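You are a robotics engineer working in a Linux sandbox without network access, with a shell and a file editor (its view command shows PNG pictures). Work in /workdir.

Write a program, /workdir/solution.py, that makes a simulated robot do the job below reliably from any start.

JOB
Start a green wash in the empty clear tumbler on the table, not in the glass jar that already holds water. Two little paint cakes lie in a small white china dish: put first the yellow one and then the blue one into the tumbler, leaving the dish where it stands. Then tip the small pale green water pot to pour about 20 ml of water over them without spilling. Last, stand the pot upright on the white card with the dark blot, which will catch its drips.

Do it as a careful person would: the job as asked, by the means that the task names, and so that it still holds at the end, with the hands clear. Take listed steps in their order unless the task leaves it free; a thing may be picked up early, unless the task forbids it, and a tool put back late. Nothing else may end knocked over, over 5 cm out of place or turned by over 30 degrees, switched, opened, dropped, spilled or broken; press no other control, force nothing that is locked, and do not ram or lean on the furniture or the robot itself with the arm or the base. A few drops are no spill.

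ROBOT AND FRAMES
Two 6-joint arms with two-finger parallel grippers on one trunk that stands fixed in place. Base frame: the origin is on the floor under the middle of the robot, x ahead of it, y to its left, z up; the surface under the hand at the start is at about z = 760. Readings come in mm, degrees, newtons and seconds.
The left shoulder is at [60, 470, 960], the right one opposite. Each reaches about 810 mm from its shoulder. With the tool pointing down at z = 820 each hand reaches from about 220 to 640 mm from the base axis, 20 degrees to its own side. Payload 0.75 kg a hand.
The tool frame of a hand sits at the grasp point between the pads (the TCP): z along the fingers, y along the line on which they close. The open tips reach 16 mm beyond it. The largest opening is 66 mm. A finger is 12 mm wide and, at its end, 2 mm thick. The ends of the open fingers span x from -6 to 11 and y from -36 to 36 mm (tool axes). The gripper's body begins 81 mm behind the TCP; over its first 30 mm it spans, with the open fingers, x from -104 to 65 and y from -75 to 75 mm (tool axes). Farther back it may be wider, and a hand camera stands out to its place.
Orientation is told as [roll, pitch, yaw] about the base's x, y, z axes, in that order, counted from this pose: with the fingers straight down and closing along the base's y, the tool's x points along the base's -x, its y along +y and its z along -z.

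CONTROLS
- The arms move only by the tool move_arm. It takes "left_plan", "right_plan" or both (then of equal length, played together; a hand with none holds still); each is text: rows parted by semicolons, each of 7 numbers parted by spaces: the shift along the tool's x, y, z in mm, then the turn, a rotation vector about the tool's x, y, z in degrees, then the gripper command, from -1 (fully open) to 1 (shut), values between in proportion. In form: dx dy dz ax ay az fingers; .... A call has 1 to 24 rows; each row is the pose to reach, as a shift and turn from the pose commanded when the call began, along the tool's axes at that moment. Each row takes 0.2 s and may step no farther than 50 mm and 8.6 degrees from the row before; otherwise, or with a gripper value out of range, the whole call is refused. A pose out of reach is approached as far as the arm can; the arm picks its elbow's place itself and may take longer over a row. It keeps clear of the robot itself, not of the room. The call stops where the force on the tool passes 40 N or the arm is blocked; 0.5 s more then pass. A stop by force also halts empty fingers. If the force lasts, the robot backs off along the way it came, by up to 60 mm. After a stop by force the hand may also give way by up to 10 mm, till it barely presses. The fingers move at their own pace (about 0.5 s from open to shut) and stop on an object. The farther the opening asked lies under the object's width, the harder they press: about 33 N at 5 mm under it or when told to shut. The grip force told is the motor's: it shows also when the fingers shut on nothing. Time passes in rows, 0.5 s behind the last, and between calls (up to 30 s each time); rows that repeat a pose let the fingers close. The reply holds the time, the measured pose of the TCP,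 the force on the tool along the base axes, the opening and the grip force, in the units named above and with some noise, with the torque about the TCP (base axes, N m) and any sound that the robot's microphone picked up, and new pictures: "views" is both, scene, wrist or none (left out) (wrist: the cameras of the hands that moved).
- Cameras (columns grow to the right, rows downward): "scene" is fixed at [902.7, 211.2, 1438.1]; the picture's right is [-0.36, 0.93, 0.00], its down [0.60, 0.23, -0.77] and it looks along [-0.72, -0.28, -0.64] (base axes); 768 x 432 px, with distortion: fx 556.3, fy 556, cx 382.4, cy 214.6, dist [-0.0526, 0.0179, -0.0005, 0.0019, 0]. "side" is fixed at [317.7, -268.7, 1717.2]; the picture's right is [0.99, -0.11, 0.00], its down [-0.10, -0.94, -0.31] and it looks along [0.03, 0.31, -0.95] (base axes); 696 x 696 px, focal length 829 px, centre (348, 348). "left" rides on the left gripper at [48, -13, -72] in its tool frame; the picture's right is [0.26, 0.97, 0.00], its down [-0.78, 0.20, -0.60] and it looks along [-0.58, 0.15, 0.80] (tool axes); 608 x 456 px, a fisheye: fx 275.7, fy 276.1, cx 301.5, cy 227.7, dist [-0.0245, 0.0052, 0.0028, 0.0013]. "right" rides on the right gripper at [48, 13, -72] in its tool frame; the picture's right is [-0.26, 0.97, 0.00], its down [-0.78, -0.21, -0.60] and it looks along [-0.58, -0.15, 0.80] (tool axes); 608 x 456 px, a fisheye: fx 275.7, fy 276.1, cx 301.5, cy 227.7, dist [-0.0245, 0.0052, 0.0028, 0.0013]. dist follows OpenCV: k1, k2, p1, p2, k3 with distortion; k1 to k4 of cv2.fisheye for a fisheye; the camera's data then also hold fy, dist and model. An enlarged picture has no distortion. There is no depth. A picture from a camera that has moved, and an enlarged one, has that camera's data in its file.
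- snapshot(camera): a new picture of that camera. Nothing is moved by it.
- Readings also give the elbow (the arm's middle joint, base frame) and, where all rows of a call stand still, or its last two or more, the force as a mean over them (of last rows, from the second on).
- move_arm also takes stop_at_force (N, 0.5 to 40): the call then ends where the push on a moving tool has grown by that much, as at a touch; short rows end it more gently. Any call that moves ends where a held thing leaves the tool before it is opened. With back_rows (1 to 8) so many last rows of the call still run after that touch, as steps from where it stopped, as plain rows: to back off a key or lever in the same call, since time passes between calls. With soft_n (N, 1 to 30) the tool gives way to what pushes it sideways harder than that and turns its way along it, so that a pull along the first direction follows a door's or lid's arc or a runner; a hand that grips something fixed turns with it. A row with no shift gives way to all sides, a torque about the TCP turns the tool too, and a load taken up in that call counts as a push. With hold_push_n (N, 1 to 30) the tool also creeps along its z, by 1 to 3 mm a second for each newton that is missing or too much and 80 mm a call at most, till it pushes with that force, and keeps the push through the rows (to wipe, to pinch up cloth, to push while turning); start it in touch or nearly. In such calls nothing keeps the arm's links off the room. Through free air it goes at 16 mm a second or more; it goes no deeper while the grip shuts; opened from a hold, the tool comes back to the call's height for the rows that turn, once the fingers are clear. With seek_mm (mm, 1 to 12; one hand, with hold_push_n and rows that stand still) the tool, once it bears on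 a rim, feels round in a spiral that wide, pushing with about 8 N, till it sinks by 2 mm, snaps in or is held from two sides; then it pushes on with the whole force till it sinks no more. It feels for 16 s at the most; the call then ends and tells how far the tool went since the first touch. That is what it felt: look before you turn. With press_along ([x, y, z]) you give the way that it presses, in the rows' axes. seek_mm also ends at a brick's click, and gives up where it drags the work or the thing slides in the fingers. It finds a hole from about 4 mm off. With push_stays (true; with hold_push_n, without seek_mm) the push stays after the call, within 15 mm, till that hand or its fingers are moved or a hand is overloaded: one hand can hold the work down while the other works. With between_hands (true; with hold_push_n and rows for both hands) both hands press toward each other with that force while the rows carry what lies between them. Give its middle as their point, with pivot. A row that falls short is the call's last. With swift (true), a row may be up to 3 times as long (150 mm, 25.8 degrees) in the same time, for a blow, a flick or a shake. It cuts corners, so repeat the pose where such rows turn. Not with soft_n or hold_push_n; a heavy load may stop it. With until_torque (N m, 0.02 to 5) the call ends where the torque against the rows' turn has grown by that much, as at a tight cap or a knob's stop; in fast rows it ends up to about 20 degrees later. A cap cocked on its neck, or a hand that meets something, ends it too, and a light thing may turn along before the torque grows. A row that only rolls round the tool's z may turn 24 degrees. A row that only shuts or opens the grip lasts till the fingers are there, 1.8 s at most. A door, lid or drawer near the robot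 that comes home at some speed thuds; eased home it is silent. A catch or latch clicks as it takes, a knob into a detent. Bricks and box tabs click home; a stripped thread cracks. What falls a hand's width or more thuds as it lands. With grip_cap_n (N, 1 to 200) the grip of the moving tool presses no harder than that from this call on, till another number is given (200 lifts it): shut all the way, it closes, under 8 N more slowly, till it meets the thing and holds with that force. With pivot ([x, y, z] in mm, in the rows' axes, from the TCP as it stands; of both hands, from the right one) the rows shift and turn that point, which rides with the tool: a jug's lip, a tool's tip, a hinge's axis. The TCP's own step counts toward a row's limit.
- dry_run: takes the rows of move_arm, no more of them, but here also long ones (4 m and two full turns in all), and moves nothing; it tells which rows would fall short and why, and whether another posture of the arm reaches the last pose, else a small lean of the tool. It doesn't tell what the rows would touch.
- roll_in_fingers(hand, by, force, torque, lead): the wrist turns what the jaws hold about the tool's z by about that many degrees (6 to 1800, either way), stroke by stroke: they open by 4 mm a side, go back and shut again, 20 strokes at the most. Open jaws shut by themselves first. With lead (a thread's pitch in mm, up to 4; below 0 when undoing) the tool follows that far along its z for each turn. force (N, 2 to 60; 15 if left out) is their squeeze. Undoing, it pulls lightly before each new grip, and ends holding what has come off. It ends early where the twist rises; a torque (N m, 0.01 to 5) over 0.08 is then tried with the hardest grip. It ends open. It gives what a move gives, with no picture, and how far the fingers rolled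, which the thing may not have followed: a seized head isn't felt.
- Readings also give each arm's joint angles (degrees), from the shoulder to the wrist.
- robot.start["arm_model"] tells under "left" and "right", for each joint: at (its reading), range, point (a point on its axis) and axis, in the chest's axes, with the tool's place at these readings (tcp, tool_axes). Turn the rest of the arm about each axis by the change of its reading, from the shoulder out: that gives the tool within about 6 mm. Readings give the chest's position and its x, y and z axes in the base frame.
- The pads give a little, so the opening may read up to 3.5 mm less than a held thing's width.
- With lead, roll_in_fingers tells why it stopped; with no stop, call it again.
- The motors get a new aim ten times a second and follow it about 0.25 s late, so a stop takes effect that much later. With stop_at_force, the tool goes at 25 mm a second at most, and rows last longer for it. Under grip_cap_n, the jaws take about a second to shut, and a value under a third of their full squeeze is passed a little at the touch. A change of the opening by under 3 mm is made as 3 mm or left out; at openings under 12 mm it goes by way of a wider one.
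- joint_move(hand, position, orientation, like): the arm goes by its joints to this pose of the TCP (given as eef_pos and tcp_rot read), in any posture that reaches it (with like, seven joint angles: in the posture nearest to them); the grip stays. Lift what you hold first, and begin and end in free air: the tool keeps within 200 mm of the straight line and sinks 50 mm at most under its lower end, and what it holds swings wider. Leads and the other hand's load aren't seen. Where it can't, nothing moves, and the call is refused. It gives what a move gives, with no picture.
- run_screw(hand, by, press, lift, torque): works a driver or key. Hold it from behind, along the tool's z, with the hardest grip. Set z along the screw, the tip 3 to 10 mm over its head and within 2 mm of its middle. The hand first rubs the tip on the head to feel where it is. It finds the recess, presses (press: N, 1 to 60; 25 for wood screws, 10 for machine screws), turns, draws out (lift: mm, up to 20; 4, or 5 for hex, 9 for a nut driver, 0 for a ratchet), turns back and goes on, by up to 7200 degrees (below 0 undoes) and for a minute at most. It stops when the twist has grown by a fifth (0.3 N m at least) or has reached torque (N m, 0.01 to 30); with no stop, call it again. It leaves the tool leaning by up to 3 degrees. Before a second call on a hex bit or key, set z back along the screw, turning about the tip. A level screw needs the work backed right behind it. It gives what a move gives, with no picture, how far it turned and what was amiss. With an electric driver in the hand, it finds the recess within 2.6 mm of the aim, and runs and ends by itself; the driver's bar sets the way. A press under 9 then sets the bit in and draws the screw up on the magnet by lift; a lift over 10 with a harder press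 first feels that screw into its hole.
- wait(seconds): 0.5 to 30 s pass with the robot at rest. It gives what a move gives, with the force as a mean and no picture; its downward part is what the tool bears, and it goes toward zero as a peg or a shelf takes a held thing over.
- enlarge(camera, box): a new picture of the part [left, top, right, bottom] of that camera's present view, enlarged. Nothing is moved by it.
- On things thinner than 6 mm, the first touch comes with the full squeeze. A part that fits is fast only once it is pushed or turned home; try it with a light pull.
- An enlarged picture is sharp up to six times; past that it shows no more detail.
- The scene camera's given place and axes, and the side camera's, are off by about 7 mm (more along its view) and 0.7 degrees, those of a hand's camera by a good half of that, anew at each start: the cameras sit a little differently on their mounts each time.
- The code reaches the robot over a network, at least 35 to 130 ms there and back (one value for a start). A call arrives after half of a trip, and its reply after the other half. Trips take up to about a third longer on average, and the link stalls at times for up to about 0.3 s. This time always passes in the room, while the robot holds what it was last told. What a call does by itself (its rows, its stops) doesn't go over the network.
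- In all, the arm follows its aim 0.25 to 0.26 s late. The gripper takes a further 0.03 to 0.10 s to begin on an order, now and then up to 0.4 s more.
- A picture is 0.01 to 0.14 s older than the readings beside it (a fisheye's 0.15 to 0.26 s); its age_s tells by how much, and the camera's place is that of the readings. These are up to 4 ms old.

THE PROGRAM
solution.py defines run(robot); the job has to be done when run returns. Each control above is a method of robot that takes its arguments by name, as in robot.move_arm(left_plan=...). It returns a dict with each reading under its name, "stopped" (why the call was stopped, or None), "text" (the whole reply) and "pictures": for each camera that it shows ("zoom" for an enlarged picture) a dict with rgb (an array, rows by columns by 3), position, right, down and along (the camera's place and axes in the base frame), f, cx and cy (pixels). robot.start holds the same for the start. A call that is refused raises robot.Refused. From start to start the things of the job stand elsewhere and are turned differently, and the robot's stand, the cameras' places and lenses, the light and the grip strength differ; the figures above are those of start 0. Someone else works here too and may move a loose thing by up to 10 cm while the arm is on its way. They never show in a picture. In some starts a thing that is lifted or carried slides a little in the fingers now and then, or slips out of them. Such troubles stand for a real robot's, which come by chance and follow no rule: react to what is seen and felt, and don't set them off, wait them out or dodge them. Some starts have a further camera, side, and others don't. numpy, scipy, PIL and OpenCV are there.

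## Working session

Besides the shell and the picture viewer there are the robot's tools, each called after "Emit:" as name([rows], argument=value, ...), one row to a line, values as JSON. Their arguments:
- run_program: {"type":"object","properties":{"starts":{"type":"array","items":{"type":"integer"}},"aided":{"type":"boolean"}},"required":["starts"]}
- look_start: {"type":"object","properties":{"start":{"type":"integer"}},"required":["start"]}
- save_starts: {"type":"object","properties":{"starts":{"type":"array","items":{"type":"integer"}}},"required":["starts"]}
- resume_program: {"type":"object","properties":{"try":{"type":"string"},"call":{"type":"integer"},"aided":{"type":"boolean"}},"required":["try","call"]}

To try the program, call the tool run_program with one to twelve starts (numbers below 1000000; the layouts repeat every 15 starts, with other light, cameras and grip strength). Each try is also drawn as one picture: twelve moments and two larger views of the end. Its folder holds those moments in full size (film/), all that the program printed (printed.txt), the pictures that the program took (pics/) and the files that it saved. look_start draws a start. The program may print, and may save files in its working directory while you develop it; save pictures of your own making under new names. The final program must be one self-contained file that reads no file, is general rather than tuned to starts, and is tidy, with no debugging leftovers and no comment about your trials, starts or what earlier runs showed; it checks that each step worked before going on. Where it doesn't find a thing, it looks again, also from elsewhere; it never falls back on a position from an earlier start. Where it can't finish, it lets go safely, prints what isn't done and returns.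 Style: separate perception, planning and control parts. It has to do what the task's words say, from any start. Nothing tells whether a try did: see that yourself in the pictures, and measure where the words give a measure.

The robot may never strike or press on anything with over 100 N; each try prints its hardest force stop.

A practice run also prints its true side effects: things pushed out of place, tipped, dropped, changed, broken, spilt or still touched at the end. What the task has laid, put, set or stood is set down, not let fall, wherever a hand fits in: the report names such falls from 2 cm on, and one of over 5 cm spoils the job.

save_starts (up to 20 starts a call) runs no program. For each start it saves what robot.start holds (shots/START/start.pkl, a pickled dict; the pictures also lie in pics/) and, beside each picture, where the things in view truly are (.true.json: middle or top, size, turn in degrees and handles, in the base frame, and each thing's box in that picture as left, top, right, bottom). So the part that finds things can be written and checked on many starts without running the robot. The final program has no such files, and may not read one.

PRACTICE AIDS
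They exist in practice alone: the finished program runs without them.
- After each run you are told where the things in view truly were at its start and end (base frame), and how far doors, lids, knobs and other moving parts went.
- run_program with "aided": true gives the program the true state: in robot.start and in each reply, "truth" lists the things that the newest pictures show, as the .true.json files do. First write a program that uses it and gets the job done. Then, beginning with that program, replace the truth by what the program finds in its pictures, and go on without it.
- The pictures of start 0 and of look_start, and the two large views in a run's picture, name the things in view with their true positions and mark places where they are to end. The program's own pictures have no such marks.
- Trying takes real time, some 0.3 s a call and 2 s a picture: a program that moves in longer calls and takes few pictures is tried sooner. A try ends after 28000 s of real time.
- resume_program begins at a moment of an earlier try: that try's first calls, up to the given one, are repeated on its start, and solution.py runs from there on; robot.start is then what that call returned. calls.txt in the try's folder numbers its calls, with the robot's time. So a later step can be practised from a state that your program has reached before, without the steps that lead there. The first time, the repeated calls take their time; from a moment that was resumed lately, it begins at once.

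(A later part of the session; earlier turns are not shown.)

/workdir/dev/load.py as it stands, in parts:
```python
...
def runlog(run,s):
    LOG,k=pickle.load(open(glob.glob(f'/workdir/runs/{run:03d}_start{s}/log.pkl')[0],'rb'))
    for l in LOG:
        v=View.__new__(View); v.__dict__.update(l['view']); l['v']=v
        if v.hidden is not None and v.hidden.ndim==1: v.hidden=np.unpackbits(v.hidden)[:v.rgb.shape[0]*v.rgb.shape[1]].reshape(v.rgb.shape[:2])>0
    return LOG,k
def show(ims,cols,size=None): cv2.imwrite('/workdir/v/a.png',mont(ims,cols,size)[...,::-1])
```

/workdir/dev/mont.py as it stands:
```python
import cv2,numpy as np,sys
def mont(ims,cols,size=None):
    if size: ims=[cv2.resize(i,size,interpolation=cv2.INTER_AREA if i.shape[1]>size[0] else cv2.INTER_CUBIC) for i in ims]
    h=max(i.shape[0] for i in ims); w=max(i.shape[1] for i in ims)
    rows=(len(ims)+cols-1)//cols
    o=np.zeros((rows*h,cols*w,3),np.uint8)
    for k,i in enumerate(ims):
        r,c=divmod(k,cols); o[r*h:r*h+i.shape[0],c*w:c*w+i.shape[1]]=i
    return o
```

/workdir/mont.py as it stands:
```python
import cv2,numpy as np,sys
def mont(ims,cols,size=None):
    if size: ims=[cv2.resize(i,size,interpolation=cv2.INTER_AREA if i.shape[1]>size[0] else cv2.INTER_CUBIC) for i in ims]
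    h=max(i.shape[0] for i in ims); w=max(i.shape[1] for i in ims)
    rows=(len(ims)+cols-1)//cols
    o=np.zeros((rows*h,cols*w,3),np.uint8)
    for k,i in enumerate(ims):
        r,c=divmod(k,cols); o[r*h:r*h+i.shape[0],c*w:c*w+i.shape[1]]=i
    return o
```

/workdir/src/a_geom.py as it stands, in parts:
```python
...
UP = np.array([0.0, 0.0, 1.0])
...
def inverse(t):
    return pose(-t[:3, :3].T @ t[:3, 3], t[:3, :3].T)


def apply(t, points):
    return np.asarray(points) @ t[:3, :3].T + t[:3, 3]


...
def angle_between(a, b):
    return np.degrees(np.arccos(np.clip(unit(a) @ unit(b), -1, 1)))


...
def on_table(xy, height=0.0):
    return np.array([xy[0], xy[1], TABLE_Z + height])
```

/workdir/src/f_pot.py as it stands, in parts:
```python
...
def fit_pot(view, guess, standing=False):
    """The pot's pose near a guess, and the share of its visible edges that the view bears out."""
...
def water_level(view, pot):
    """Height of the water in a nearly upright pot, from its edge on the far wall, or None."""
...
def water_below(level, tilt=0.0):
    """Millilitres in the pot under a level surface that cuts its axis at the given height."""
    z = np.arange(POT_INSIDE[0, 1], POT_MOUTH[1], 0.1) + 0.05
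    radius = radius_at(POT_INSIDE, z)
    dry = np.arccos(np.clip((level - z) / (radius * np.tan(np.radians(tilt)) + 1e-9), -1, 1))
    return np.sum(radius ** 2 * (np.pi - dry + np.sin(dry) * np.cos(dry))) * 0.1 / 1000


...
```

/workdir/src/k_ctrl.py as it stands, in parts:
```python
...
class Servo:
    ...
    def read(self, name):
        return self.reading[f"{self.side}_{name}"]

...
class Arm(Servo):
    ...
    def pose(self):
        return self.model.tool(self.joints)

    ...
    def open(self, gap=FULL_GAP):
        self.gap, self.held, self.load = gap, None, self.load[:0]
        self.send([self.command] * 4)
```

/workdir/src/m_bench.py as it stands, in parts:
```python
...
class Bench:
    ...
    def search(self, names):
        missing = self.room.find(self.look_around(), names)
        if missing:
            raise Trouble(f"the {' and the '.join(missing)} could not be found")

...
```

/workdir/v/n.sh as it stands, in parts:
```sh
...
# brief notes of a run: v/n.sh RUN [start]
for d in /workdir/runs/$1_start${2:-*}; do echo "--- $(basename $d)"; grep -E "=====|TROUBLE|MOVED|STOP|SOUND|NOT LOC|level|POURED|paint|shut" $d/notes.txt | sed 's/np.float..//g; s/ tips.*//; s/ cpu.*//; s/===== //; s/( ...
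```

Emit:
run_program(starts=[1,2,3,4,5,6,9,10,11,13,14,26])

```text
start 1: the program ran to its end; ended at 373 s after 188 calls; force stops 0; side effects: none; picture: runs/036_start1/film.png
truly, at the start (base frame, mm): lemon yellow cake middle [520.0, 201.0, 768.0], turned -90.0 degrees; spare rinsing glass middle [419.0, 74.0, 806.0], turned 163.0 degrees; cobalt blue cake middle [531.0, 190.0, 776.0], turned -92.0 degrees; celadon water pot middle [530.0, -172.0, 787.0], turned -67.0 degrees; blotted card middle [411.0, -115.0, 761.0], turned 119.0 degrees; china tinting dish middle [525.0, 200.0, 772.0], turned -90.0 degrees
truly, at the end (base frame, mm): lemon yellow cake middle [415.0, 73.0, 776.0], turned 109.0 degrees; spare rinsing glass middle [419.0, 74.0, 806.0], turned 163.0 degrees; cobalt blue cake middle [416.0, 78.0, 784.0], turned 130.0 degrees; celadon water pot middle [410.0, -113.0, 789.0], turned -54.0 degrees; blotted card middle [411.0, -115.0, 761.0], turned 119.0 degrees
truly, parts that move: right ribbon tab turns from 0 (shut) to 50 (open) degrees: -1 at the start, -1 to -1 on the way, -1 at the end; supply drawer slides from 0 (shut) to 320 (open) mm: 0 at the start, 0 to 0 on the way, 0 at the end; embosser lever turns from 0 (shut) to 50 (open) degrees: -0 at the start, -0 to -0 on the way, -0 at the end; embossing die slides from 0 (shut) to 12 (open) mm: 0 at the start, 0 to 0 on the way, 0 at the end
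Done: both cakes and about 20 ml of water are in the tumbler, and the pot is on the card.

start 2: the program ran to its end; ended at 387 s after 197 calls; force stops 0; side effects: none; picture: runs/036_start2/film.png
truly, at the start (base frame, mm): lemon yellow cake middle [370.0, 151.0, 768.0], turned -90.0 degrees; spare rinsing glass middle [338.0, 45.0, 806.0], turned -76.0 degrees; cobalt blue cake middle [381.0, 140.0, 776.0], turned -92.0 degrees; celadon water pot middle [440.0, -54.0, 787.0], turned -117.0 degrees; blotted card middle [351.0, -229.0, 761.0], turned 147.0 degrees; china tinting dish middle [375.0, 150.0, 772.0], turned -90.0 degrees; quill pen middle [534.0, 189.0, 763.0], turned -91.0 degrees; brown pencil stub middle [546.0, 183.0, 762.0], turned -92.0 degrees; fine red brush middle [559.0, 189.0, 761.0], turned -91.0 degrees; dip pen middle [575.0, 178.0, 764.0], turned -90.0 degrees; slant palette middle [626.0, 183.0, 772.0], turned -90.0 degrees; gilt ink stick middle [624.0, 103.0, 764.0], turned -90.0 degrees; gamboge lump middle [636.0, 170.0, 776.0], turned -90.0 degrees; right ribbon tab middle [628.0, 116.0, 763.0], turned to -1.0 degrees (shut 0.0, open 50.0); wooden cover middle [625.0, 181.0, 763.0], turned -90.0 degrees; natural sponge middle [625.0, 275.0, 779.0]
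truly, at the end (base frame, mm): lemon yellow cake middle [252.0, 16.0, 776.0], turned -67.0 degrees; spare rinsing glass middle [254.0, 14.0, 806.0], turned -78.0 degrees; cobalt blue cake middle [253.0, 16.0, 784.0], turned 113.0 degrees; celadon water pot middle [350.0, -229.0, 789.0], turned -100.0 degrees; blotted card middle [351.0, -229.0, 761.0], turned 147.0 degrees; embosser lever middle [567.0, -460.0, 969.0], turned to -0.0 degrees (shut 0.0, open 50.0); watercolour block middle [532.0, 485.0, 765.0], turned -87.0 degrees; embossing die middle [632.0, -460.0, 817.0], slid to 0.0 (shut 0.0, open 12.0)
truly, parts that move: right ribbon tab turns from 0 (shut) to 50 (open) degrees: -1 at the start, -1 to -1 on the way, -1 at the end; left ribbon tab turns from 0 (shut) to 50 (open) degrees: -0 at the start, -0 to -0 on the way, -0 at the end; embosser lever turns from 0 (shut) to 50 (open) degrees: -0 at the start, -0 to -0 on the way, -0 at the end; embossing die slides from 0 (shut) to 12 (open) mm: 0 at the start, 0 to 0 on the way, 0 at the end
Trying again: the tumbler has been moved.
Done: both cakes and about 19 ml of water are in the tumbler, and the pot is on the card.

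start 3: the program ran to its end; ended at 361 s after 186 calls; force stops 0; side effects: none; picture: runs/036_start3/film.png
truly, at the start (base frame, mm): lemon yellow cake middle [370.0, 351.0, 768.0], turned -90.0 degrees; spare rinsing glass middle [286.0, 230.0, 806.0], turned -23.0 degrees; cobalt blue cake middle [380.0, 340.0, 776.0], turned -92.0 degrees; celadon water pot middle [438.0, 167.0, 787.0], turned 112.0 degrees; blotted card middle [304.0, 30.0, 761.0], turned 27.0 degrees; embosser lever middle [567.0, -260.0, 969.0], turned to -0.0 degrees (shut 0.0, open 50.0); china tinting dish middle [375.0, 350.0, 772.0], turned -90.0 degrees; embossing die middle [632.0, -260.0, 817.0], slid to 0.0 (shut 0.0, open 12.0); quill pen middle [534.0, 389.0, 763.0], turned -91.0 degrees; brown pencil stub middle [546.0, 383.0, 762.0], turned -92.0 degrees; fine red brush middle [559.0, 389.0, 761.0], turned -91.0 degrees; dip pen middle [575.0, 378.0, 764.0], turned -90.0 degrees
truly, at the end (base frame, mm): lemon yellow cake middle [280.0, 234.0, 776.0], turned -48.0 degrees; spare rinsing glass middle [286.0, 230.0, 806.0], turned -22.0 degrees; cobalt blue cake middle [279.0, 237.0, 784.0], turned -48.0 degrees; celadon water pot middle [306.0, 23.0, 789.0], turned 112.0 degrees; blotted card middle [304.0, 30.0, 761.0], turned 27.0 degrees; china tinting dish middle [375.0, 350.0, 772.0], turned -90.0 degrees; embosser lever middle [567.0, -260.0, 969.0], turned to -0.0 degrees (shut 0.0, open 50.0); quill pen middle [534.0, 389.0, 763.0], turned -91.0 degrees; brown pencil stub middle [546.0, 383.0, 762.0], turned -92.0 degrees; fine red brush middle [559.0, 389.0, 761.0], turned -91.0 degrees; dip pen middle [575.0, 378.0, 764.0], turned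 -90.0 degrees
truly, parts that move: embosser lever turns from 0 (shut) to 50 (open) degrees: -0 at the start, -0 to -0 on the way, -0 at the end; embossing die slides from 0 (shut) to 12 (open) mm: 0 at the start, 0 to 0 on the way, 0 at the end; right ribbon tab turns from 0 (shut) to 50 (open) degrees: -1 at the start, -1 to -1 on the way, -1 at the end; brass hook turns from 0 (shut) to 80 (open) degrees: -0 at the start, -0 to -0 on the way, -0 at the end; left ribbon tab turns from 0 (shut) to 50 (open) degrees: -0 at the start, -0 to -0 on the way, -0 at the end; colour box drawer slides from 0 (shut) to 110 (open) mm: 0 at the start, 0 to 0 on the way, 0 at the end
Done: both cakes and about 21 ml of water are in the tumbler, and the pot is on the card.

start 4: the program ran to its end; ended at 438 s after 218 calls; force stops 0; side effects: none; picture: runs/036_start4/film.png
truly, at the start (base frame, mm): lemon yellow cake middle [470.0, 201.0, 768.0], turned -90.0 degrees; spare rinsing glass middle [539.0, 85.0, 806.0], turned 69.0 degrees; cobalt blue cake middle [481.0, 190.0, 776.0], turned -92.0 degrees; celadon water pot middle [511.0, -57.0, 787.0], turned -82.0 degrees; blotted card middle [417.0, -103.0, 761.0], turned -112.0 degrees; china tinting dish middle [475.0, 200.0, 772.0], turned -90.0 degrees; quill pen middle [634.0, 239.0, 763.0], turned -91.0 degrees; brown pencil stub middle [646.0, 233.0, 762.0], turned -92.0 degrees; fine red brush middle [659.0, 239.0, 761.0], turned -91.0 degrees; dip pen middle [675.0, 228.0, 764.0], turned -90.0 degrees
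truly, at the end (base frame, mm): spare rinsing glass middle [539.0, 85.0, 806.0], turned 69.0 degrees; cobalt blue cake middle [543.0, 67.0, 781.0], turned 90.0 degrees; celadon water pot middle [418.0, -103.0, 789.0], turned -85.0 degrees; blotted card middle [417.0, -103.0, 761.0], turned -112.0 degrees; embosser lever middle [667.0, -410.0, 969.0], turned to -0.0 degrees (shut 0.0, open 50.0)
truly, parts that move: right ribbon tab turns from 0 (shut) to 50 (open) degrees: -1 at the start, -1 to -1 on the way, -1 at the end; supply drawer slides from 0 (shut) to 320 (open) mm: 0 at the start, 0 to 0 on the way, 0 at the end; embosser lever turns from 0 (shut) to 50 (open) degrees: -0 at the start, -0 to -0 on the way, -0 at the end; embossing die slides from 0 (shut) to 12 (open) mm: 0 at the start, 0 to 0 on the way, 0 at the end; left ribbon tab turns from 0 (shut) to 50 (open) degrees: -0 at the start, -0 to -0 on the way, -0 at the end; brass hook turns from 0 (shut) to 80 (open) degrees: -0 at the start, -0 to -0 on the way, -0 at the end
Done: both cakes and about 21 ml of water are in the tumbler, and the pot is on the card.

start 5: the program ran to its end; ended at 390 s after 194 calls; force stops 0; side effects: none; picture: runs/036_start5/film.png
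truly, at the start (base frame, mm): lemon yellow cake middle [420.0, 201.0, 768.0], turned -90.0 degrees; spare rinsing glass middle [493.0, 3.0, 806.0], turned -166.0 degrees; cobalt blue cake middle [431.0, 190.0, 776.0], turned -92.0 degrees; celadon water pot middle [488.0, -94.0, 787.0], turned -113.0 degrees; blotted card middle [371.0, -165.0, 761.0], turned -111.0 degrees; china tinting dish middle [425.0, 200.0, 772.0], turned -90.0 degrees
truly, at the end (base frame, mm): lemon yellow cake middle [496.0, -2.0, 776.0], turned 155.0 degrees; spare rinsing glass middle [493.0, 3.0, 806.0], turned -166.0 degrees; cobalt blue cake middle [504.0, -10.0, 788.0], turned -156.0 degrees; celadon water pot middle [374.0, -165.0, 789.0], turned -98.0 degrees; blotted card middle [371.0, -165.0, 761.0], turned -111.0 degrees; embosser lever middle [617.0, -410.0, 969.0], turned to -0.0 degrees (shut 0.0, open 50.0); china tinting dish middle [427.0, 199.0, 772.0], turned -87.0 degrees
truly, parts that move: right ribbon tab turns from 0 (shut) to 50 (open) degrees: -1 at the start, -1 to -1 on the way, -1 at the end; embosser lever turns from 0 (shut) to 50 (open) degrees: -0 at the start, -0 to -0 on the way, -0 at the end; embossing die slides from 0 (shut) to 12 (open) mm: 0 at the start, 0 to 0 on the way, 0 at the end; left ribbon tab turns from 0 (shut) to 50 (open) degrees: -0 at the start, -0 to -0 on the way, -0 at the end
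Done: both cakes and about 20 ml of water are in the tumbler, and the pot is on the card.

start 6: the program ran to its end; ended at 378 s after 190 calls; force stops 0; side effects: none; picture: runs/036_start6/film.png
truly, at the start (base frame, mm): lemon yellow cake middle [420.0, 201.0, 768.0], turned -90.0 degrees; spare rinsing glass middle [451.0, 80.0, 806.0], turned 120.0 degrees; cobalt blue cake middle [431.0, 190.0, 776.0], turned -92.0 degrees; celadon water pot middle [492.0, -29.0, 787.0], turned -85.0 degrees; blotted card middle [343.0, -131.0, 761.0], turned 143.0 degrees; china tinting dish middle [425.0, 200.0, 772.0], turned -90.0 degrees
truly, at the end (base frame, mm): lemon yellow cake middle [448.0, 84.0, 776.0], turned -45.0 degrees; spare rinsing glass middle [451.0, 80.0, 806.0], turned 120.0 degrees; cobalt blue cake middle [448.0, 84.0, 784.0], turned 135.0 degrees; celadon water pot middle [343.0, -129.0, 789.0], turned -70.0 degrees; blotted card middle [343.0, -131.0, 761.0], turned 143.0 degrees; embosser lever middle [617.0, -410.0, 969.0], turned to -0.0 degrees (shut 0.0, open 50.0); china tinting dish middle [425.0, 200.0, 772.0], turned -88.0 degrees; watercolour block middle [582.0, 535.0, 765.0], turned -87.0 degrees
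truly, parts that move: right ribbon tab turns from 0 (shut) to 50 (open) degrees: -1 at the start, -1 to -1 on the way, -1 at the end; left ribbon tab turns from 0 (shut) to 50 (open) degrees: -0 at the start, -0 to -0 on the way, -0 at the end; embosser lever turns from 0 (shut) to 50 (open) degrees: -0 at the start, -0 to -0 on the way, -0 at the end; embossing die slides from 0 (shut) to 12 (open) mm: 0 at the start, 0 to 0 on the way, 0 at the end
Done: both cakes and about 21 ml of water are in the tumbler, and the pot is on the card.

start 9: the program ran to its end; ended at 389 s after 195 calls; force stops 0; side effects: none; picture: runs/036_start9/film.png
truly, at the start (base frame, mm): lemon yellow cake middle [470.0, 151.0, 768.0], turned -90.0 degrees; spare rinsing glass middle [400.0, -14.0, 806.0], turned -40.0 degrees; cobalt blue cake middle [480.0, 140.0, 776.0], turned -92.0 degrees; celadon water pot middle [479.0, -122.0, 787.0], turned 24.0 degrees; blotted card middle [372.0, -177.0, 761.0], turned 60.0 degrees; china tinting dish middle [475.0, 150.0, 772.0], turned -90.0 degrees; trial card middle [590.0, -185.0, 761.0], turned -94.0 degrees; quill pen middle [634.0, 189.0, 763.0], turned -91.0 degrees; brown pencil stub middle [646.0, 183.0, 762.0], turned -92.0 degrees
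truly, at the end (base frame, mm): lemon yellow cake middle [392.0, -21.0, 776.0], turned 76.0 degrees; spare rinsing glass middle [400.0, -14.0, 806.0], turned -40.0 degrees; cobalt blue cake middle [418.0, -10.0, 776.0], turned 98.0 degrees; celadon water pot middle [370.0, -176.0, 789.0], turned 53.0 degrees; blotted card middle [372.0, -177.0, 761.0], turned 60.0 degrees; embosser lever middle [667.0, -460.0, 969.0], turned to -0.0 degrees (shut 0.0, open 50.0)
truly, parts that move: right ribbon tab turns from 0 (shut) to 50 (open) degrees: -1 at the start, -1 to -1 on the way, -1 at the end; embosser lever turns from 0 (shut) to 50 (open) degrees: -0 at the start, -0 to -0 on the way, -0 at the end; left ribbon tab turns from 0 (shut) to 50 (open) degrees: -0 at the start, -0 to -0 on the way, -0 at the end
Done: both cakes and about 21 ml of water are in the tumbler, and the pot is on the card.

start 10: the program ran to its end; ended at 382 s after 188 calls; force stops 0; side effects: none; picture: runs/036_start10/film.png
truly, at the start (base frame, mm): lemon yellow cake middle [520.0, 201.0, 768.0], turned -90.0 degrees; spare rinsing glass middle [407.0, 10.0, 806.0], turned -27.0 degrees; cobalt blue cake middle [531.0, 190.0, 776.0], turned -92.0 degrees; celadon water pot middle [536.0, -143.0, 787.0], turned 55.0 degrees; blotted card middle [403.0, -120.0, 761.0], turned -172.0 degrees; china tinting dish middle [525.0, 200.0, 772.0], turned -90.0 degrees
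truly, at the end (base frame, mm): lemon yellow cake middle [403.0, 13.0, 776.0], turned 126.0 degrees; spare rinsing glass middle [407.0, 10.0, 806.0], turned -27.0 degrees; cobalt blue cake middle [417.0, -5.0, 780.0], turned 97.0 degrees; celadon water pot middle [407.0, -118.0, 789.0], turned 87.0 degrees; blotted card middle [404.0, -119.0, 761.0], turned -172.0 degrees
truly, parts that move: right ribbon tab turns from 0 (shut) to 50 (open) degrees: -1 at the start, -1 to -1 on the way, -1 at the end; supply drawer slides from 0 (shut) to 320 (open) mm: 0 at the start, 0 to 0 on the way, 0 at the end; embosser lever turns from 0 (shut) to 50 (open) degrees: -0 at the start, -0 to -0 on the way, -0 at the end; left ribbon tab turns from 0 (shut) to 50 (open) degrees: -0 at the start, -0 to -0 on the way, -0 at the end; embossing die slides from 0 (shut) to 12 (open) mm: 0 at the start, 0 to 0 on the way, 0 at the end
Done: both cakes and about 22 ml of water are in the tumbler, and the pot is on the card.

start 11: the program ran to its end; ended at 391 s after 189 calls; force stops 0; side effects: none; picture: runs/036_start11/film.png
truly, at the start (base frame, mm): lemon yellow cake middle [470.0, 151.0, 768.0], turned -90.0 degrees; spare rinsing glass middle [487.0, -1.0, 806.0], turned 67.0 degrees; cobalt blue cake middle [480.0, 140.0, 776.0], turned -92.0 degrees; celadon water pot middle [542.0, -132.0, 787.0], turned -137.0 degrees; blotted card middle [399.0, -224.0, 761.0], turned 3.0 degrees; china tinting dish middle [475.0, 150.0, 772.0], turned -90.0 degrees
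truly, at the end (base frame, mm): lemon yellow cake middle [492.0, -10.0, 776.0], turned 132.0 degrees; spare rinsing glass middle [486.0, -1.0, 806.0], turned 67.0 degrees; cobalt blue cake middle [501.0, 11.0, 776.0], turned 131.0 degrees; celadon water pot middle [404.0, -226.0, 789.0], turned -122.0 degrees; blotted card middle [399.0, -224.0, 761.0], turned 3.0 degrees; embosser lever middle [667.0, -460.0, 969.0], turned to -0.0 degrees (shut 0.0, open 50.0)
truly, parts that move: right ribbon tab turns from 0 (shut) to 50 (open) degrees: -1 at the start, -1 to -1 on the way, -1 at the end; embosser lever turns from 0 (shut) to 50 (open) degrees: -0 at the start, -0 to -0 on the way, -0 at the end; left ribbon tab turns from 0 (shut) to 50 (open) degrees: -0 at the start, -0 to -0 on the way, -0 at the end; brass hook turns from 0 (shut) to 80 (open) degrees: -0 at the start, -0 to -0 on the way, -0 at the end; embossing die slides from 0 (shut) to 12 (open) mm: 0 at the start, 0 to 0 on the way, 0 at the end
Done: both cakes and about 20 ml of water are in the tumbler, and the pot is on the card.

start 13: the program ran to its end; ended at 366 s after 186 calls; force stops 0; side effects: none; picture: runs/036_start13/film.png
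truly, at the start (base frame, mm): lemon yellow cake middle [420.0, 201.0, 768.0], turned -90.0 degrees; spare rinsing glass middle [470.0, 67.0, 806.0], turned 87.0 degrees; cobalt blue cake middle [430.0, 190.0, 776.0], turned -92.0 degrees; celadon water pot middle [487.0, -86.0, 787.0], turned -178.0 degrees; blotted card middle [329.0, -6.0, 761.0], turned 97.0 degrees; china tinting dish middle [425.0, 200.0, 772.0], turned -90.0 degrees
truly, at the end (base frame, mm): lemon yellow cake middle [470.0, 68.0, 776.0], turned -45.0 degrees; spare rinsing glass middle [470.0, 67.0, 806.0], turned 87.0 degrees; cobalt blue cake middle [459.0, 52.0, 776.0], turned 121.0 degrees; celadon water pot middle [329.0, -2.0, 789.0], turned -163.0 degrees; blotted card middle [329.0, -6.0, 761.0], turned 97.0 degrees; embosser lever middle [617.0, -410.0, 969.0], turned to -0.0 degrees (shut 0.0, open 50.0); china tinting dish middle [427.0, 199.0, 772.0], turned -87.0 degrees; watercolour block middle [582.0, 535.0, 765.0], turned -87.0 degrees
truly, parts that move: left ribbon tab turns from 0 (shut) to 50 (open) degrees: -0 at the start, -0 to -0 on the way, -0 at the end; embosser lever turns from 0 (shut) to 50 (open) degrees: -0 at the start, -0 to -0 on the way, -0 at the end; embossing die slides from 0 (shut) to 12 (open) mm: 0 at the start, 0 to 0 on the way, 0 at the end; right ribbon tab turns from 0 (shut) to 50 (open) degrees: -1 at the start, -1 to -1 on the way, -1 at the end
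Done: both cakes and about 18 ml of water are in the tumbler, and the pot is on the card.

start 14: the program ran to its end; ended at 538 s after 293 calls; force stops 0; side effects: none; picture: runs/036_start14/film.png
truly, at the start (base frame, mm): lemon yellow cake middle [370.0, 151.0, 768.0], turned -90.0 degrees; spare rinsing glass middle [337.0, 39.0, 806.0], turned -178.0 degrees; cobalt blue cake middle [380.0, 140.0, 776.0], turned -92.0 degrees; celadon water pot middle [418.0, -74.0, 787.0], turned 123.0 degrees; blotted card middle [284.0, -89.0, 761.0], turned -21.0 degrees; china tinting dish middle [375.0, 150.0, 772.0], turned -90.0 degrees; quill pen middle [534.0, 189.0, 763.0], turned -91.0 degrees; brown pencil stub middle [546.0, 183.0, 762.0], turned -92.0 degrees; fine red brush middle [559.0, 189.0, 761.0], turned -91.0 degrees; dip pen middle [575.0, 178.0, 764.0], turned -90.0 degrees
truly, at the end (base frame, mm): spare rinsing glass middle [337.0, 39.0, 806.0], turned -178.0 degrees; celadon water pot middle [283.0, -86.0, 789.0], turned 146.0 degrees; blotted card middle [284.0, -89.0, 761.0], turned -21.0 degrees; embosser lever middle [567.0, -460.0, 969.0], turned to -0.0 degrees (shut 0.0, open 50.0); watercolour block middle [532.0, 485.0, 765.0], turned -87.0 degrees; mop brush middle [485.0, 720.0, 765.0], turned 88.0 degrees; embossing die middle [632.0, -460.0, 817.0], slid to 0.0 (shut 0.0, open 12.0)
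truly, parts that move: embosser lever turns from 0 (shut) to 50 (open) degrees: -0 at the start, -0 to -0 on the way, -0 at the end; embossing die slides from 0 (shut) to 12 (open) mm: 0 at the start, 0 to 0 on the way, 0 at the end; right ribbon tab turns from 0 (shut) to 50 (open) degrees: -1 at the start, -1 to -1 on the way, -1 at the end; left ribbon tab turns from 0 (shut) to 50 (open) degrees: -0 at the start, -0 to -0 on the way, -0 at the end; brass hook turns from 0 (shut) to 80 (open) degrees: -0 at the start, -0 to -0 on the way, -0 at the end; brass drawer pull turns from 0 (shut) to 85 (open) degrees: 0 at the start, 0 to 0 on the way, 0 at the end
Trying again: the pot is not made out.
Trying again: the pot is not made out.
Trying again: the pot could not be found.
Trying again: the pot is not made out.
Trying again: the pot is not made out.
Not done: stand the pot on the card; take the hands away (the pot is not made out).

start 26: the program ran to its end; ended at 381 s after 192 calls; force stops 0; side effects: none; picture: runs/036_start26/film.png
truly, at the start (base frame, mm): lemon yellow cake middle [470.0, 151.0, 768.0], turned -90.0 degrees; spare rinsing glass middle [487.0, -1.0, 806.0], turned 67.0 degrees; cobalt blue cake middle [480.0, 140.0, 776.0], turned -92.0 degrees; celadon water pot middle [542.0, -132.0, 787.0], turned -138.0 degrees; blotted card middle [399.0, -224.0, 761.0], turned 3.0 degrees; china tinting dish middle [475.0, 150.0, 772.0], turned -90.0 degrees
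truly, at the end (base frame, mm): lemon yellow cake middle [502.0, -11.0, 776.0], turned -140.0 degrees; spare rinsing glass middle [487.0, -1.0, 806.0], turned 67.0 degrees; cobalt blue cake middle [470.0, -11.0, 780.0], turned 117.0 degrees; celadon water pot middle [398.0, -222.0, 789.0], turned -126.0 degrees; blotted card middle [399.0, -224.0, 761.0], turned 3.0 degrees; embosser lever middle [667.0, -460.0, 969.0], turned to -0.0 degrees (shut 0.0, open 50.0)
truly, parts that move: right ribbon tab turns from 0 (shut) to 50 (open) degrees: -1 at the start, -1 to -1 on the way, -1 at the end; embosser lever turns from 0 (shut) to 50 (open) degrees: -0 at the start, -0 to -0 on the way, -0 at the end; left ribbon tab turns from 0 (shut) to 50 (open) degrees: -0 at the start, -0 to -0 on the way, -0 at the end; embossing die slides from 0 (shut) to 12 (open) mm: 0 at the start, 0 to 0 on the way, 0 at the end
Done: both cakes and about 19 ml of water are in the tumbler, and the pot is on the card.
```

```bash
cd /workdir; cp -r src old/src_036; for d in runs/036_start*; do echo "$(basename $d) $(grep -E "level|POURED|TROUBLE|MOVED|STOP|SOUND|NOT LOC" $d/notes.txt | sed 's/np.float..//g; s/((.*))//' | cut -c1-80 | head -14| tr '\n' ';') $(grep -E "^\[.*\] tip" $d/notes.txt | sed -n 3p | sed 's/.*) to/to/; s/lip.*//')"; done; cat v/t23.txt | grep -c . ; grep -E "FAIL" v/t23.txt; grep -E "near=l \(l|near=r .*\(r" v/t23.txt
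```

```text
036_start1 [96/53] level 28.73  35.24;[116/75] level 14.92  15.2;[116/75] POURED 20.0 left 15.24 wanted 20.0; to 73.03 got 72.54 
036_start10 [98/53] level 28.86  35.54;[118/75] level 13.92  13.75;[118/75] POURED 21.75 left 13.78 wanted 20.0; to 72.57 got 72.16 
036_start11 [98/53] level 28.67  35.24;[118/75] level 15.17  15.64;[118/75] POURED 19.65 left 15.6 wanted 20.0; to 73.03 got 72.85 
036_start13 [94/53] level 28.42  34.81;[114/75] level 15.84  16.51;[114/75] POURED 18.24 left 16.57 wanted 20.0; to 73.72 got 73.39 
036_start14 [99/53] level 27.73  33.79;[121/75] level 17.59  19.13;[121/75] POURED 14.69 left 19.11 wanted 20.0;[134/91] level 16.01  16.8;[134/91] POURED 16.97 left 16.82 wanted 5.31;[147/107] level 12.2  11.28;[147/107] POURED 22.51 left 11.28 wanted 3.03;[160/122] MOVED pot [283.85 -88.59] [257.85 -95.59];[160/124] TROUBLE the pot is not made out;[164/129] TROUBLE the pot is not made out;[181/137] TROUBLE the pot could not be found;[185/142] TROUBLE the pot is not made out;[189/147] TROUBLE the pot is not made out;[193/152] TROUBLE the pot is not made out; to 75.38 got 75.18 
036_start2 [38/21] MOVED tumbler [338.    44.99] [255.    13.99];[38/21] TROUBLE the tumbler has been moved;[102/58] level 29.09  35.83;[124/80] level 15.88  16.66;[124/80] POURED 19.19 left 16.63 wanted 20.0; to 72.12 got 71.85 
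036_start26 [101/53] level 27.62  33.65;[121/75] level 14.31  14.33;[121/75] POURED 19.3 left 14.35 wanted 20.0; to 75.62 got 75.46 
036_start3 [93/53] level 29.76  36.83;[112/75] level 15.54  16.08;[112/75] POURED 20.69 left 16.13 wanted 20.0; to 70.6 got 70.46 
036_start4 [100/53] level 27.85  34.08;[121/75] level 15.45  15.93;[121/75] POURED 18.08 left 16.0 wanted 20.0;[134/91] level 13.59  13.32;[134/91] POURED 20.78 left 13.31 wanted 1.92; to 74.9 got 74.65 
036_start5 [100/53] level 28.82  35.39;[121/75] level 14.98  15.35;[121/75] POURED 20.07 left 15.32 wanted 20.0; to 72.8 got 72.11 
036_start6 [98/53] level 28.34  34.66;[118/75] level 14.11  14.04;[118/75] POURED 20.6 left 14.06 wanted 20.0; to 73.95 got 73.78 
036_start9 [101/53] level 27.55  33.5;[123/75] level 12.83  12.15;[123/75] POURED 21.3 left 12.2 wanted 20.0; to 75.87 got 75.63 
150
7 tumbler [561.  79.] cake near=l l40 (r fingers)  pot  FAIL[l pick0 pour26 card4] FAIL[r pick24 pour0 card16]
1 tumbler [453. 140.] cake near=l l41 (r fingers)  pot  FAIL[l pick0 pour44 card8] FAIL[r pick20 pour0 card26]
4 card [ 454. -192.] pot  FAIL[l pick3 pour32 card0] FAIL[r pick14 pour0 card28]
4 card [ 402. -180.] pot  FAIL[l pick3 pour32 card0] FAIL[r pick14 pour0 card28]
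```

```bash
cd /workdir && sed -n '/===== pour/,$p' runs/036_start14/notes.txt | sed 's/np.float..//g' | cut -c1-190 | head -75
```

```text
[96/49] ===== pour clock 251.5 cpu 90.05
[99/53] pot [416.78 -73.06 760.  ] tilt 0.0 sup 0.81 from guess [0.69 0.36 0.  ] 0.0
[99/53] level 27.73 ((0.188), (0.005)) 33.79
[102/57] pot [416.58 -73.55 760.  ] tilt 0.0 sup 0.85 from guess [-0.2  -0.49  0.  ] 0.0
[103/57] glide [414.15 -63.71 822.22] miss [ 0.55 -0.92 -0.75] 0.47 F [2.1, 0.3, 4.9]
[104/59] pot [416.78 -73.65 760.  ] tilt 0.0 sup 0.92 from guess [ 0.2 -0.1  0. ] 0.0
[105/59] glide [414.35 -63.81 777.22] miss [-0.48  0.3   1.51] 0.26 F [-9.7, -6.8, 5.6]
[106/59] glide [414.35 -63.81 777.22] miss [0.47 0.73 1.53] 0.49 F [-2.7, 0.2, 4.6]
[107/59] glide [414.35 -63.81 777.22] miss [ 0.12  0.08 -0.81] 0.15 F [-12.5, -9.2, 4.8]
[108/59] shut 46.2 tips [414.61 -63.66 776.48]
[109/59] glide [414.61 -63.66 815.23] miss [-2.93 -1.05 -3.47] 0.72 F [9.2, 8.2, -9.6]
[110/63] pot [413.34 -74.67 795.87] tilt 0.78 sup 0.8 from guess [-0.8   0.1   1.43] 0.39
[112/67] pot [360.85 -40.29 796.03] tilt 1.79 sup 0.87 from guess [-0.88  0.19  0.15] 1.2
[113/67] glide [358.45 -27.56 866.3 ] miss [1.9  1.46 0.31] 0.17 F [-0.1, 0.9, -9.1]
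[113/67] tip ((102.49151591889472), -1, 0.0) to 0 got 0.15 lip [341.88 -41.31 905.49] clock 303.3
[114/68] rim dark_line [334.45  41.21] 38.84 0.63
[114/69] pot [360.67 -36.78 851.62] tilt 0.36 sup 0.88 from guess [-0.19 -0.24  0.02] 0.09
[115/69] glide [347.36  63.87 881.4 ] miss [0.73 0.34 0.21] 0.3 F [-0.3, -1.8, 3.0]
[115/69] tip ((102.49151591889472), -1, 0.0) to 40.94 got 41.12 lip [323.69  33.4  900.26] clock 310.5
[116/70] rim dark_line [336.14  40.06] 38.71 1.0
[116/71] pot [361.74  65.12 872.75] tilt 40.67 sup 0.9 from guess [ 0.56 -0.18  0.08] 1.24
[117/71] glide [338.47  67.33 877.27] miss [ 0.53 -1.1  -2.09] 0.42 F [13.3, 16.5, -4.7]
[117/71] tip ((102.49151591889472), -1, 0.0) to 75.38 got 75.18 lip [332.53  25.55 874.42] clock 318.3
[118/73] pot [347.35  81.58 879.83] tilt 75.26 sup 0.84 from guess [-0.12  0.12 -0.11] 0.34
[120/73] glide [358.82 -27.17 866.14] miss [-0.23  0.62  0.51] 0.32 F [11.9, 12.7, -6.2]
[120/73] tip ((102.49151591889472), -1, 0.0) to 0 got 0.29 lip [341.02 -44.66 905.63] clock 333.1
[121/75] pot [362.87 -36.81 851.12] tilt 1.04 sup 0.9 from guess [-0.41  0.15  0.06] 1.09
[121/75] level 17.59 ((0.122), (0.101)) 19.13
[121/75] POURED 14.69 left 19.11 wanted 20.0
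[122/79] pot [362.96 -36.64 851.56] tilt 0.89 sup 0.9 from guess [0.11 0.02 0.12] 0.2
[124/83] pot [358.58 -41.34 796.73] tilt 2.37 sup 0.84 from guess [-1.57  1.64 -1.26] 2.16
[125/83] glide [358.76 -25.12 868.12] miss [1.21 1.95 2.24] 0.47 F [-0.2, 2.3, -9.0]
[125/83] tip ((102.45708332217112), -1, 0.08) to 0 got 0.36 lip [357.66 -56.55 907.74] clock 345.1
[126/84] rim dark_line [334.59  41.24] 38.81 0.74
[126/85] pot [359.35 -35.37 853.53] tilt 0.5 sup 0.8 from guess [-0.46  0.78 -0.39] 0.61
[128/85] glide [341.87  68.66 881.97] miss [ 0.47 -0.62 -1.64] 0.26 F [12.9, 14.3, -5.6]
[128/85] tip ((102.45708332217112), -1, 0.08) to 61.38 got 61.35 lip [326.26  29.79 884.98] clock 354.3
[129/86] rim dark_line [335.74  39.58] 38.73 0.95
[129/87] pot [360.87  76.79 881.3 ] tilt 64.35 sup 0.77 from guess [ 0.51 -3.56  1.27] 4.62
[130/87] glide [335.21  65.51 877.21] miss [-0.09 -0.49 -0.18] 0.55 F [8.6, 10.8, -6.1]
[130/87] tip ((102.45708332217112), -1, 0.08) to 85.31 got 84.9 lip [332.56  25.35 871.15] clock 360.0
[131/89] pot [342.93  82.74 887.38] tilt 84.5 sup 0.66 from guess [ 0.96 -0.71 -1.  ] 1.12
[133/89] glide [357.25 -26.27 867.75] miss [-1.44 -0.04  0.73] 0.13 F [11.3, 11.9, -6.6]
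[133/89] tip ((102.45708332217112), -1, 0.08) to 0 got 0.1 lip [354.58 -58.84 906.27] clock 375.1
[134/91] pot [356.44 -37.2  851.61] tilt 2.32 sup 0.81 from guess [-1.27  2.02  0.07] 2.97
[134/91] level 16.01 ((0.066), (0.062)) 16.8
[134/91] POURED 16.97 left 16.82 wanted 5.31
[135/95] pot [356.95 -37.05 851.92] tilt 2.01 sup 0.87 from guess [ 0.09 -0.63  0.26] 0.59
[137/99] pot [357.97 -40.16 797.45] tilt 1.4 sup 0.8 from guess [-0.01  1.91 -0.45] 1.93
[138/99] glide [358.52 -25.37 868.52] miss [1.41 2.22 0.16] 0.39 F [-0.4, -0.2, -8.6]
[138/99] tip ((102.45205776488697), -1, 0.08) to 0 got 0.38 lip [373.54 -53.82 905.64] clock 387.0
[139/100] rim dark_line [334.61  41.12] 38.81 0.68
[139/101] pot [358.74 -34.61 852.04] tilt 1.18 sup 0.82 from guess [0.   0.67 0.11] 1.04
[141/101] glide [338.98  68.36 881.5 ] miss [-1.25 -0.81 -2.01] 0.25 F [8.1, 11.8, -6.5]
[141/101] tip ((102.45205776488697), -1, 0.08) to 71.31 got 71.06 lip [326.03  28.38 879.02] clock 396.9
[142/102] rim dark_line [334.75  39.49] 38.69 0.9
[142/103] pot [353.24  79.31 884.1 ] tilt 73.29 sup 0.71 from guess [ 0.34 -3.83  1.17] 4.69
[143/103] glide [333.24  64.61 875.18] miss [ 0.47 -0.24 -0.97] 0.22 F [12.2, 14.5, -5.5]
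[143/103] tip ((102.45205776488697), -1, 0.08) to 88.0 got 87.86 lip [333.64  25.31 866.95] clock 402.1
[144/105] pot [342.69  82.32 888.39] tilt 90.5 sup 0.65 from guess [-2.62  1.5  -1.26] 4.08
[146/105] glide [356.38 -24.29 869.31] miss [-1.59  0.18  1.06] 0.32 F [12.2, 12.3, -6.6]
[146/105] tip ((102.45205776488697), -1, 0.08) to 0 got 0.19 lip [337.7  -32.41 906.66] clock 417.7
[147/107] pot [355.57 -33.67 852.32] tilt 3.37 sup 0.81 from guess [2.6  2.08 0.62] 3.54
[147/107] level 12.2 ((0.07), (0.064)) 11.28
[147/107] POURED 22.51 left 11.28 wanted 3.03
[147/107] ===== put_on_card clock 418.7 cpu 128.81
[148/111] pot [356.03 -33.01 852.93] tilt 3.32 sup 0.81 from guess [ 0.39 -0.46  0.3 ] 0.34
[150/114] card [283.84 -89.46] 159 0.73
[150/115] pot [283.57 -88.98 799.28] tilt 0.56 sup 0.84 from guess [-0.61 -0.02  0.01] 0.15
[151/115] glide [276.82 -78.7  793.46] miss [ 0.67 -0.81  1.06] 0.24 F [-7.0, -8.2, 5.0]
[152/118] card [283.84 -89.46] 159 0.75
[152/119] pot [285.44 -89.93 776.78] tilt 2.96 sup 0.91 from guess [-0.82 -1.48  0.11] 2.76
[153/119] glide [276.46 -78.4  784.64] miss [-0.52  1.15  2.1 ] 0.43 F [0.2, 1.4, 4.8]
[154/119] glide [276.46 -78.4  784.64] miss [0.08 0.45 0.  ] 0.19 F [-9.7, -7.7, 3.5]
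[155/119] glide [276.46 -78.4  776.64] miss [0.05 0.76 3.85] 0.35 F [-8.6, -8.5, 10.6]
```

```bash
cd /workdir && cat > v/t24.py <<'E'
exec(open('/workdir/dev/load.py').read())
L,k=runlog(36,14)
ims=[L[i]['v'].rgb for i in (52,74,90,106,121,123)]
L2,k=runlog(36,13); ims+= [L2[74]['v'].rgb]
L2,k=runlog(36,4); ims+= [L2[74]['v'].rgb]
show(ims,4,(380,380))
E
python3 v/t24.py; grep -h level runs/036_start*/notes.txt | sed 's/np.float..//g' | tr '\n' ';'
```

```text
[96/53] level 28.73 ((0.18), (0.031)) 35.24;[116/75] level 14.92 ((0.183), (0.104)) 15.2;[98/53] level 28.86 ((0.198), (0.047)) 35.54;[118/75] level 13.92 ((0.145), (0.103)) 13.75;[98/53] level 28.67 ((0.192), (0.013)) 35.24;[118/75] level 15.17 ((0.167), (0.086)) 15.64;[94/53] level 28.42 ((0.174), (0.005)) 34.81;[114/75] level 15.84 ((0.155), (0.109)) 16.51;[99/53] level 27.73 ((0.188), (0.005)) 33.79;[121/75] level 17.59 ((0.122), (0.101)) 19.13;[134/91] level 16.01 ((0.066), (0.062)) 16.8;[147/107] level 12.2 ((0.07), (0.064)) 11.28;[102/58] level 29.09 ((0.189), (0.042)) 35.83;[124/80] level 15.88 ((0.173), (0.111)) 16.66;[101/53] level 27.62 ((0.199), (0.004)) 33.65;[121/75] level 14.31 ((0.176), (0.097)) 14.33;[93/53] level 29.76 ((0.184), (0.036)) 36.83;[112/75] level 15.54 ((0.125), (0.066)) 16.08;[100/53] level 27.85 ((0.194), (0.007)) 34.08;[121/75] level 15.45 ((0.191), (0.071)) 15.93;[134/91] level 13.59 ((0.196), (0.067)) 13.32;[100/53] level 28.82 ((0.194), (0.029)) 35.39;[121/75] level 14.98 ((0.197), (0.092)) 15.35;[98/53] level 28.34 ((0.195), (0.006)) 34.66;[118/75] level 14.11 ((0.183), (0.099)) 14.04;[101/53] level 27.55 ((0.192), (0.004)) 33.5;[123/75] level 12.83 ((0.13), (0.077)) 12.15;
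```

View /workdir/v/a.png

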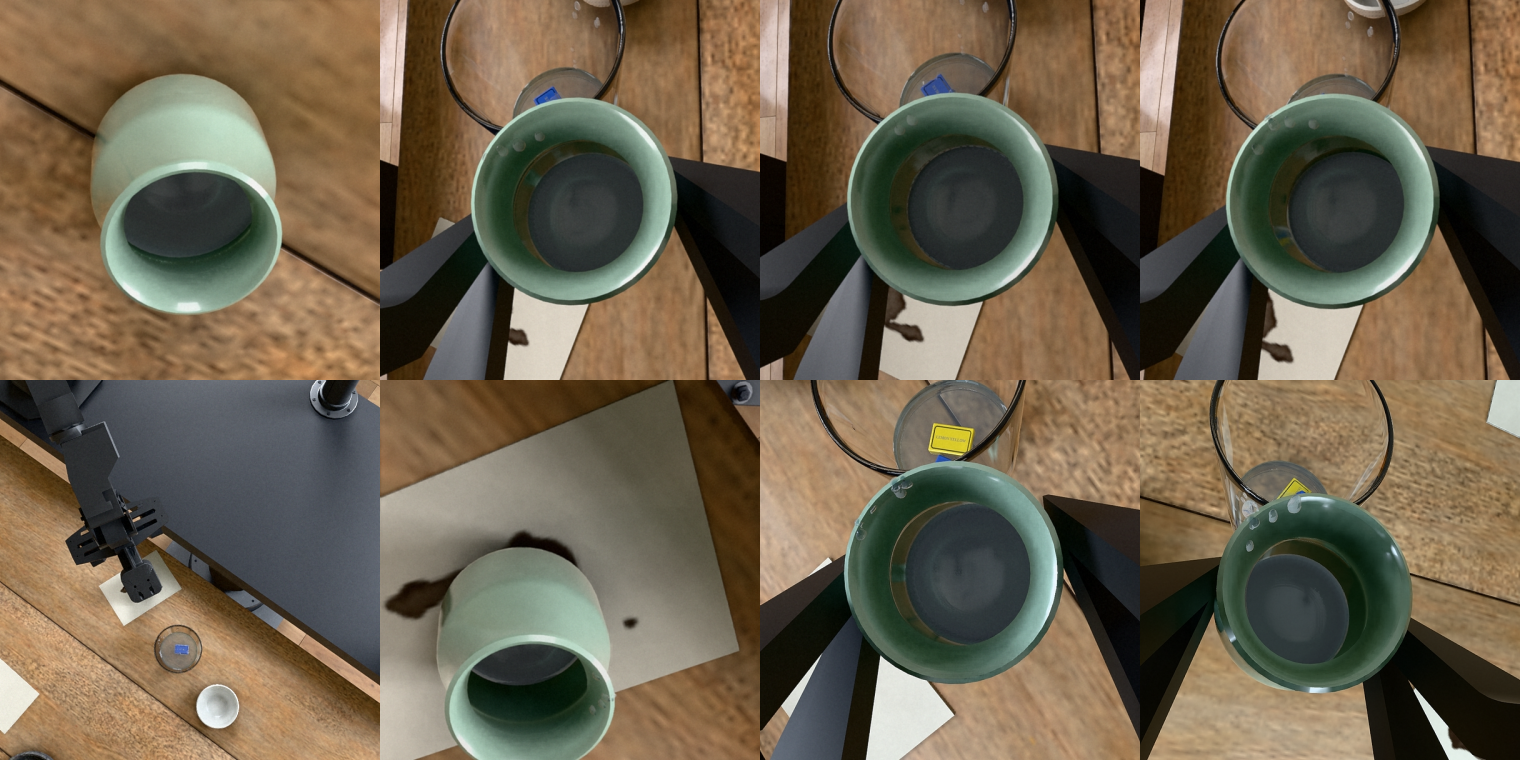

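```bash
cd /workdir && cat > v/t25.py <<'E'
exec(open('/workdir/dev/load.py').read())
import re
for run,s in [(35,0),(35,20)]+[(36,s) for s in (1,2,3,4,5,6,9,10,11,13,14,26)]:
    L,k=runlog(run,s); N=open(f'/workdir/runs/{run:03d}_start{s}/notes.txt').read()
    po=re.findall(r'POURED ([\d.]+) left ([\d.]+)',N); tips=re.findall(r'tip .* to ([\d.]+) got ([\d.]+)',N)
    xy=np.array([float(x) for x in re.findall(r'card \[ *([-\d.]+) +([-\d.]+) *\]',N)[-1]])
    z=[l for l in L if l['tag']=='zoom'][-1]['v'] if s!=14 else L[123]['v']
    best=max((fit_pot(z,pose(on_table(xy+d,1.3)),standing=True) for d in np.array([[0,0],[4,0],[-4,0],[0,4],[0,-4]])),key=lambda r:r[1])
    lev=water_level(z,best[0]); eye=apply(inverse(best[0]),z.eye)
    held=[re.search(r'tilt ([\d.]+)',l).group(1) for l in N.split('\n') if ' pot [' in l and float(re.search(r'tilt ([\d.]+)',l).group(1))>66]
    print(run,s,'sup %.2f'%best[1],'obl %.0f'%angle_between(eye-UP*45,UP),'standing',lev and round(water_below(lev),1),np.round(z.info,2),'held',po,'tilts',held)
E
python3 v/t25.py; sed -n '/160\/122/,$p' runs/036_start14/notes.txt | sed 's/np.float..//g' | cut -c1-160 | head -24
```

```text
35 0 sup 0.93 obl 30 standing 13.0 [0.2  0.01] held [('22.76', '11.18')] tilts ['77.16']
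35 20 sup 0.76 obl 27 standing 16.2 [0.2  0.01] held [('19.83', '15.85')] tilts ['74.33']
36 1 sup 0.80 obl 29 standing 15.9 [0.2  0.01] held [('20.0', '15.24')] tilts ['74.12']
36 2 sup 0.86 obl 29 standing 17.7 [0.2  0.02] held [('19.19', '16.63')] tilts ['71.96']
36 3 sup 0.87 obl 34 standing 19.0 [0.2  0.01] held [('20.69', '16.13')] tilts ['70.44']
36 4 sup 0.82 obl 37 standing 13.0 [0.2  0.01] held [('18.08', '16.0'), ('20.78', '13.31')] tilts ['74.34', '78.1']
36 5 sup 0.74 obl 29 standing 15.9 [0.2  0.02] held [('20.07', '15.32')] tilts ['73.14']
36 6 sup 0.85 obl 31 standing 14.5 [0.2  0.01] held [('20.6', '14.06')] tilts ['74.3']
36 9 sup 0.77 obl 29 standing 14.5 [0.2  0.01] held [('21.3', '12.2')] tilts ['77.09']
36 10 sup 0.79 obl 30 standing 16.7 [0.2  0.02] held [('21.75', '13.78')] tilts ['73.62']
36 11 sup 0.70 obl 31 standing 15.9 [0.2 0. ] held [('19.65', '15.6')] tilts ['73.52']
36 13 sup 0.82 obl 30 standing 16.7 [0.2  0.01] held [('18.24', '16.57')] tilts ['73.41']
[160/122] MOVED pot [283.85 -88.59] [257.85 -95.59]
[160/123] pot [257.85 -95.59 760.  ] tilt 0.0 sup 0.0 from guess [0. 0. 0.] 0.0
[160/124] pot [257.85 -95.59 760.  ] tilt 0.0 sup 0.0 from guess [0. 0. 0.] 0.0
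[160/124] TROUBLE the pot is not made out
[162/124] open 65.9 tips [ 243.43 -135.12  874.04]
[162/124] RECOVERED
[164/128] pot [257.85 -95.59 760.  ] tilt 0.0 sup 0.0 from guess [0. 0. 0.] 0.0
[164/129] pot [256.85 -94.59 760.  ] tilt 0.0 sup 0.0 from guess [0. 0. 0.] 0.0
[164/129] TROUBLE the pot is not made out
[166/129] open 65.9 tips [ 233.32 -141.73  880.52]
[166/129] RECOVERED
[181/137] find ['pot'] {'dish': array([373.18, 151.44]), 'tumbler': array([334.75,  39.49]), 'card': array([283.84, -89.46]), 'pot': array([257.85, -95.59])}
[181/137] TROUBLE the pot could not be found
[183/137] open 65.9 tips [ 258.44 -480.35 1047.06]
[183/137] RECOVERED
[185/141] pot [257.85 -95.59 760.  ] tilt 0.0 sup 0.0 from guess [0. 0. 0.] 0.0
[185/142] pot [255.85 -92.59 760.  ] tilt 0.0 sup 0.0 from guess [0. 0. 0.] 0.0
[185/142] TROUBLE the pot is not made out
[187/142] open 65.9 tips [ 232.46 -142.44  880.99]
[187/142] RECOVERED
[189/146] pot [257.85 -95.59 760.  ] tilt 0.0 sup 0.0 from guess [0. 0. 0.] 0.0
[189/147] pot [254.85 -94.59 760.  ] tilt 0.0 sup 0.0 from guess [0. 0. 0.] 0.0
[189/147] TROUBLE the pot is not made out
[191/147] open 65.9 tips [ 233.56 -141.82  879.44]Traceback (most recent call last):
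  File "/workdir/v/t25.py", line 10, in <module>
    held=[re.search(r'tilt ([\d.]+)',l).group(1) for l in N.split('\n') if ' pot [' in l and float(re.search(r'tilt ([\d.]+)',l).group(1))>66]
                                                                                                   ^^^^^^^^^^^^^^^^^^^^^^^^^^^^^^^^^^^
AttributeError: 'NoneType' object has no attribute 'group'
```

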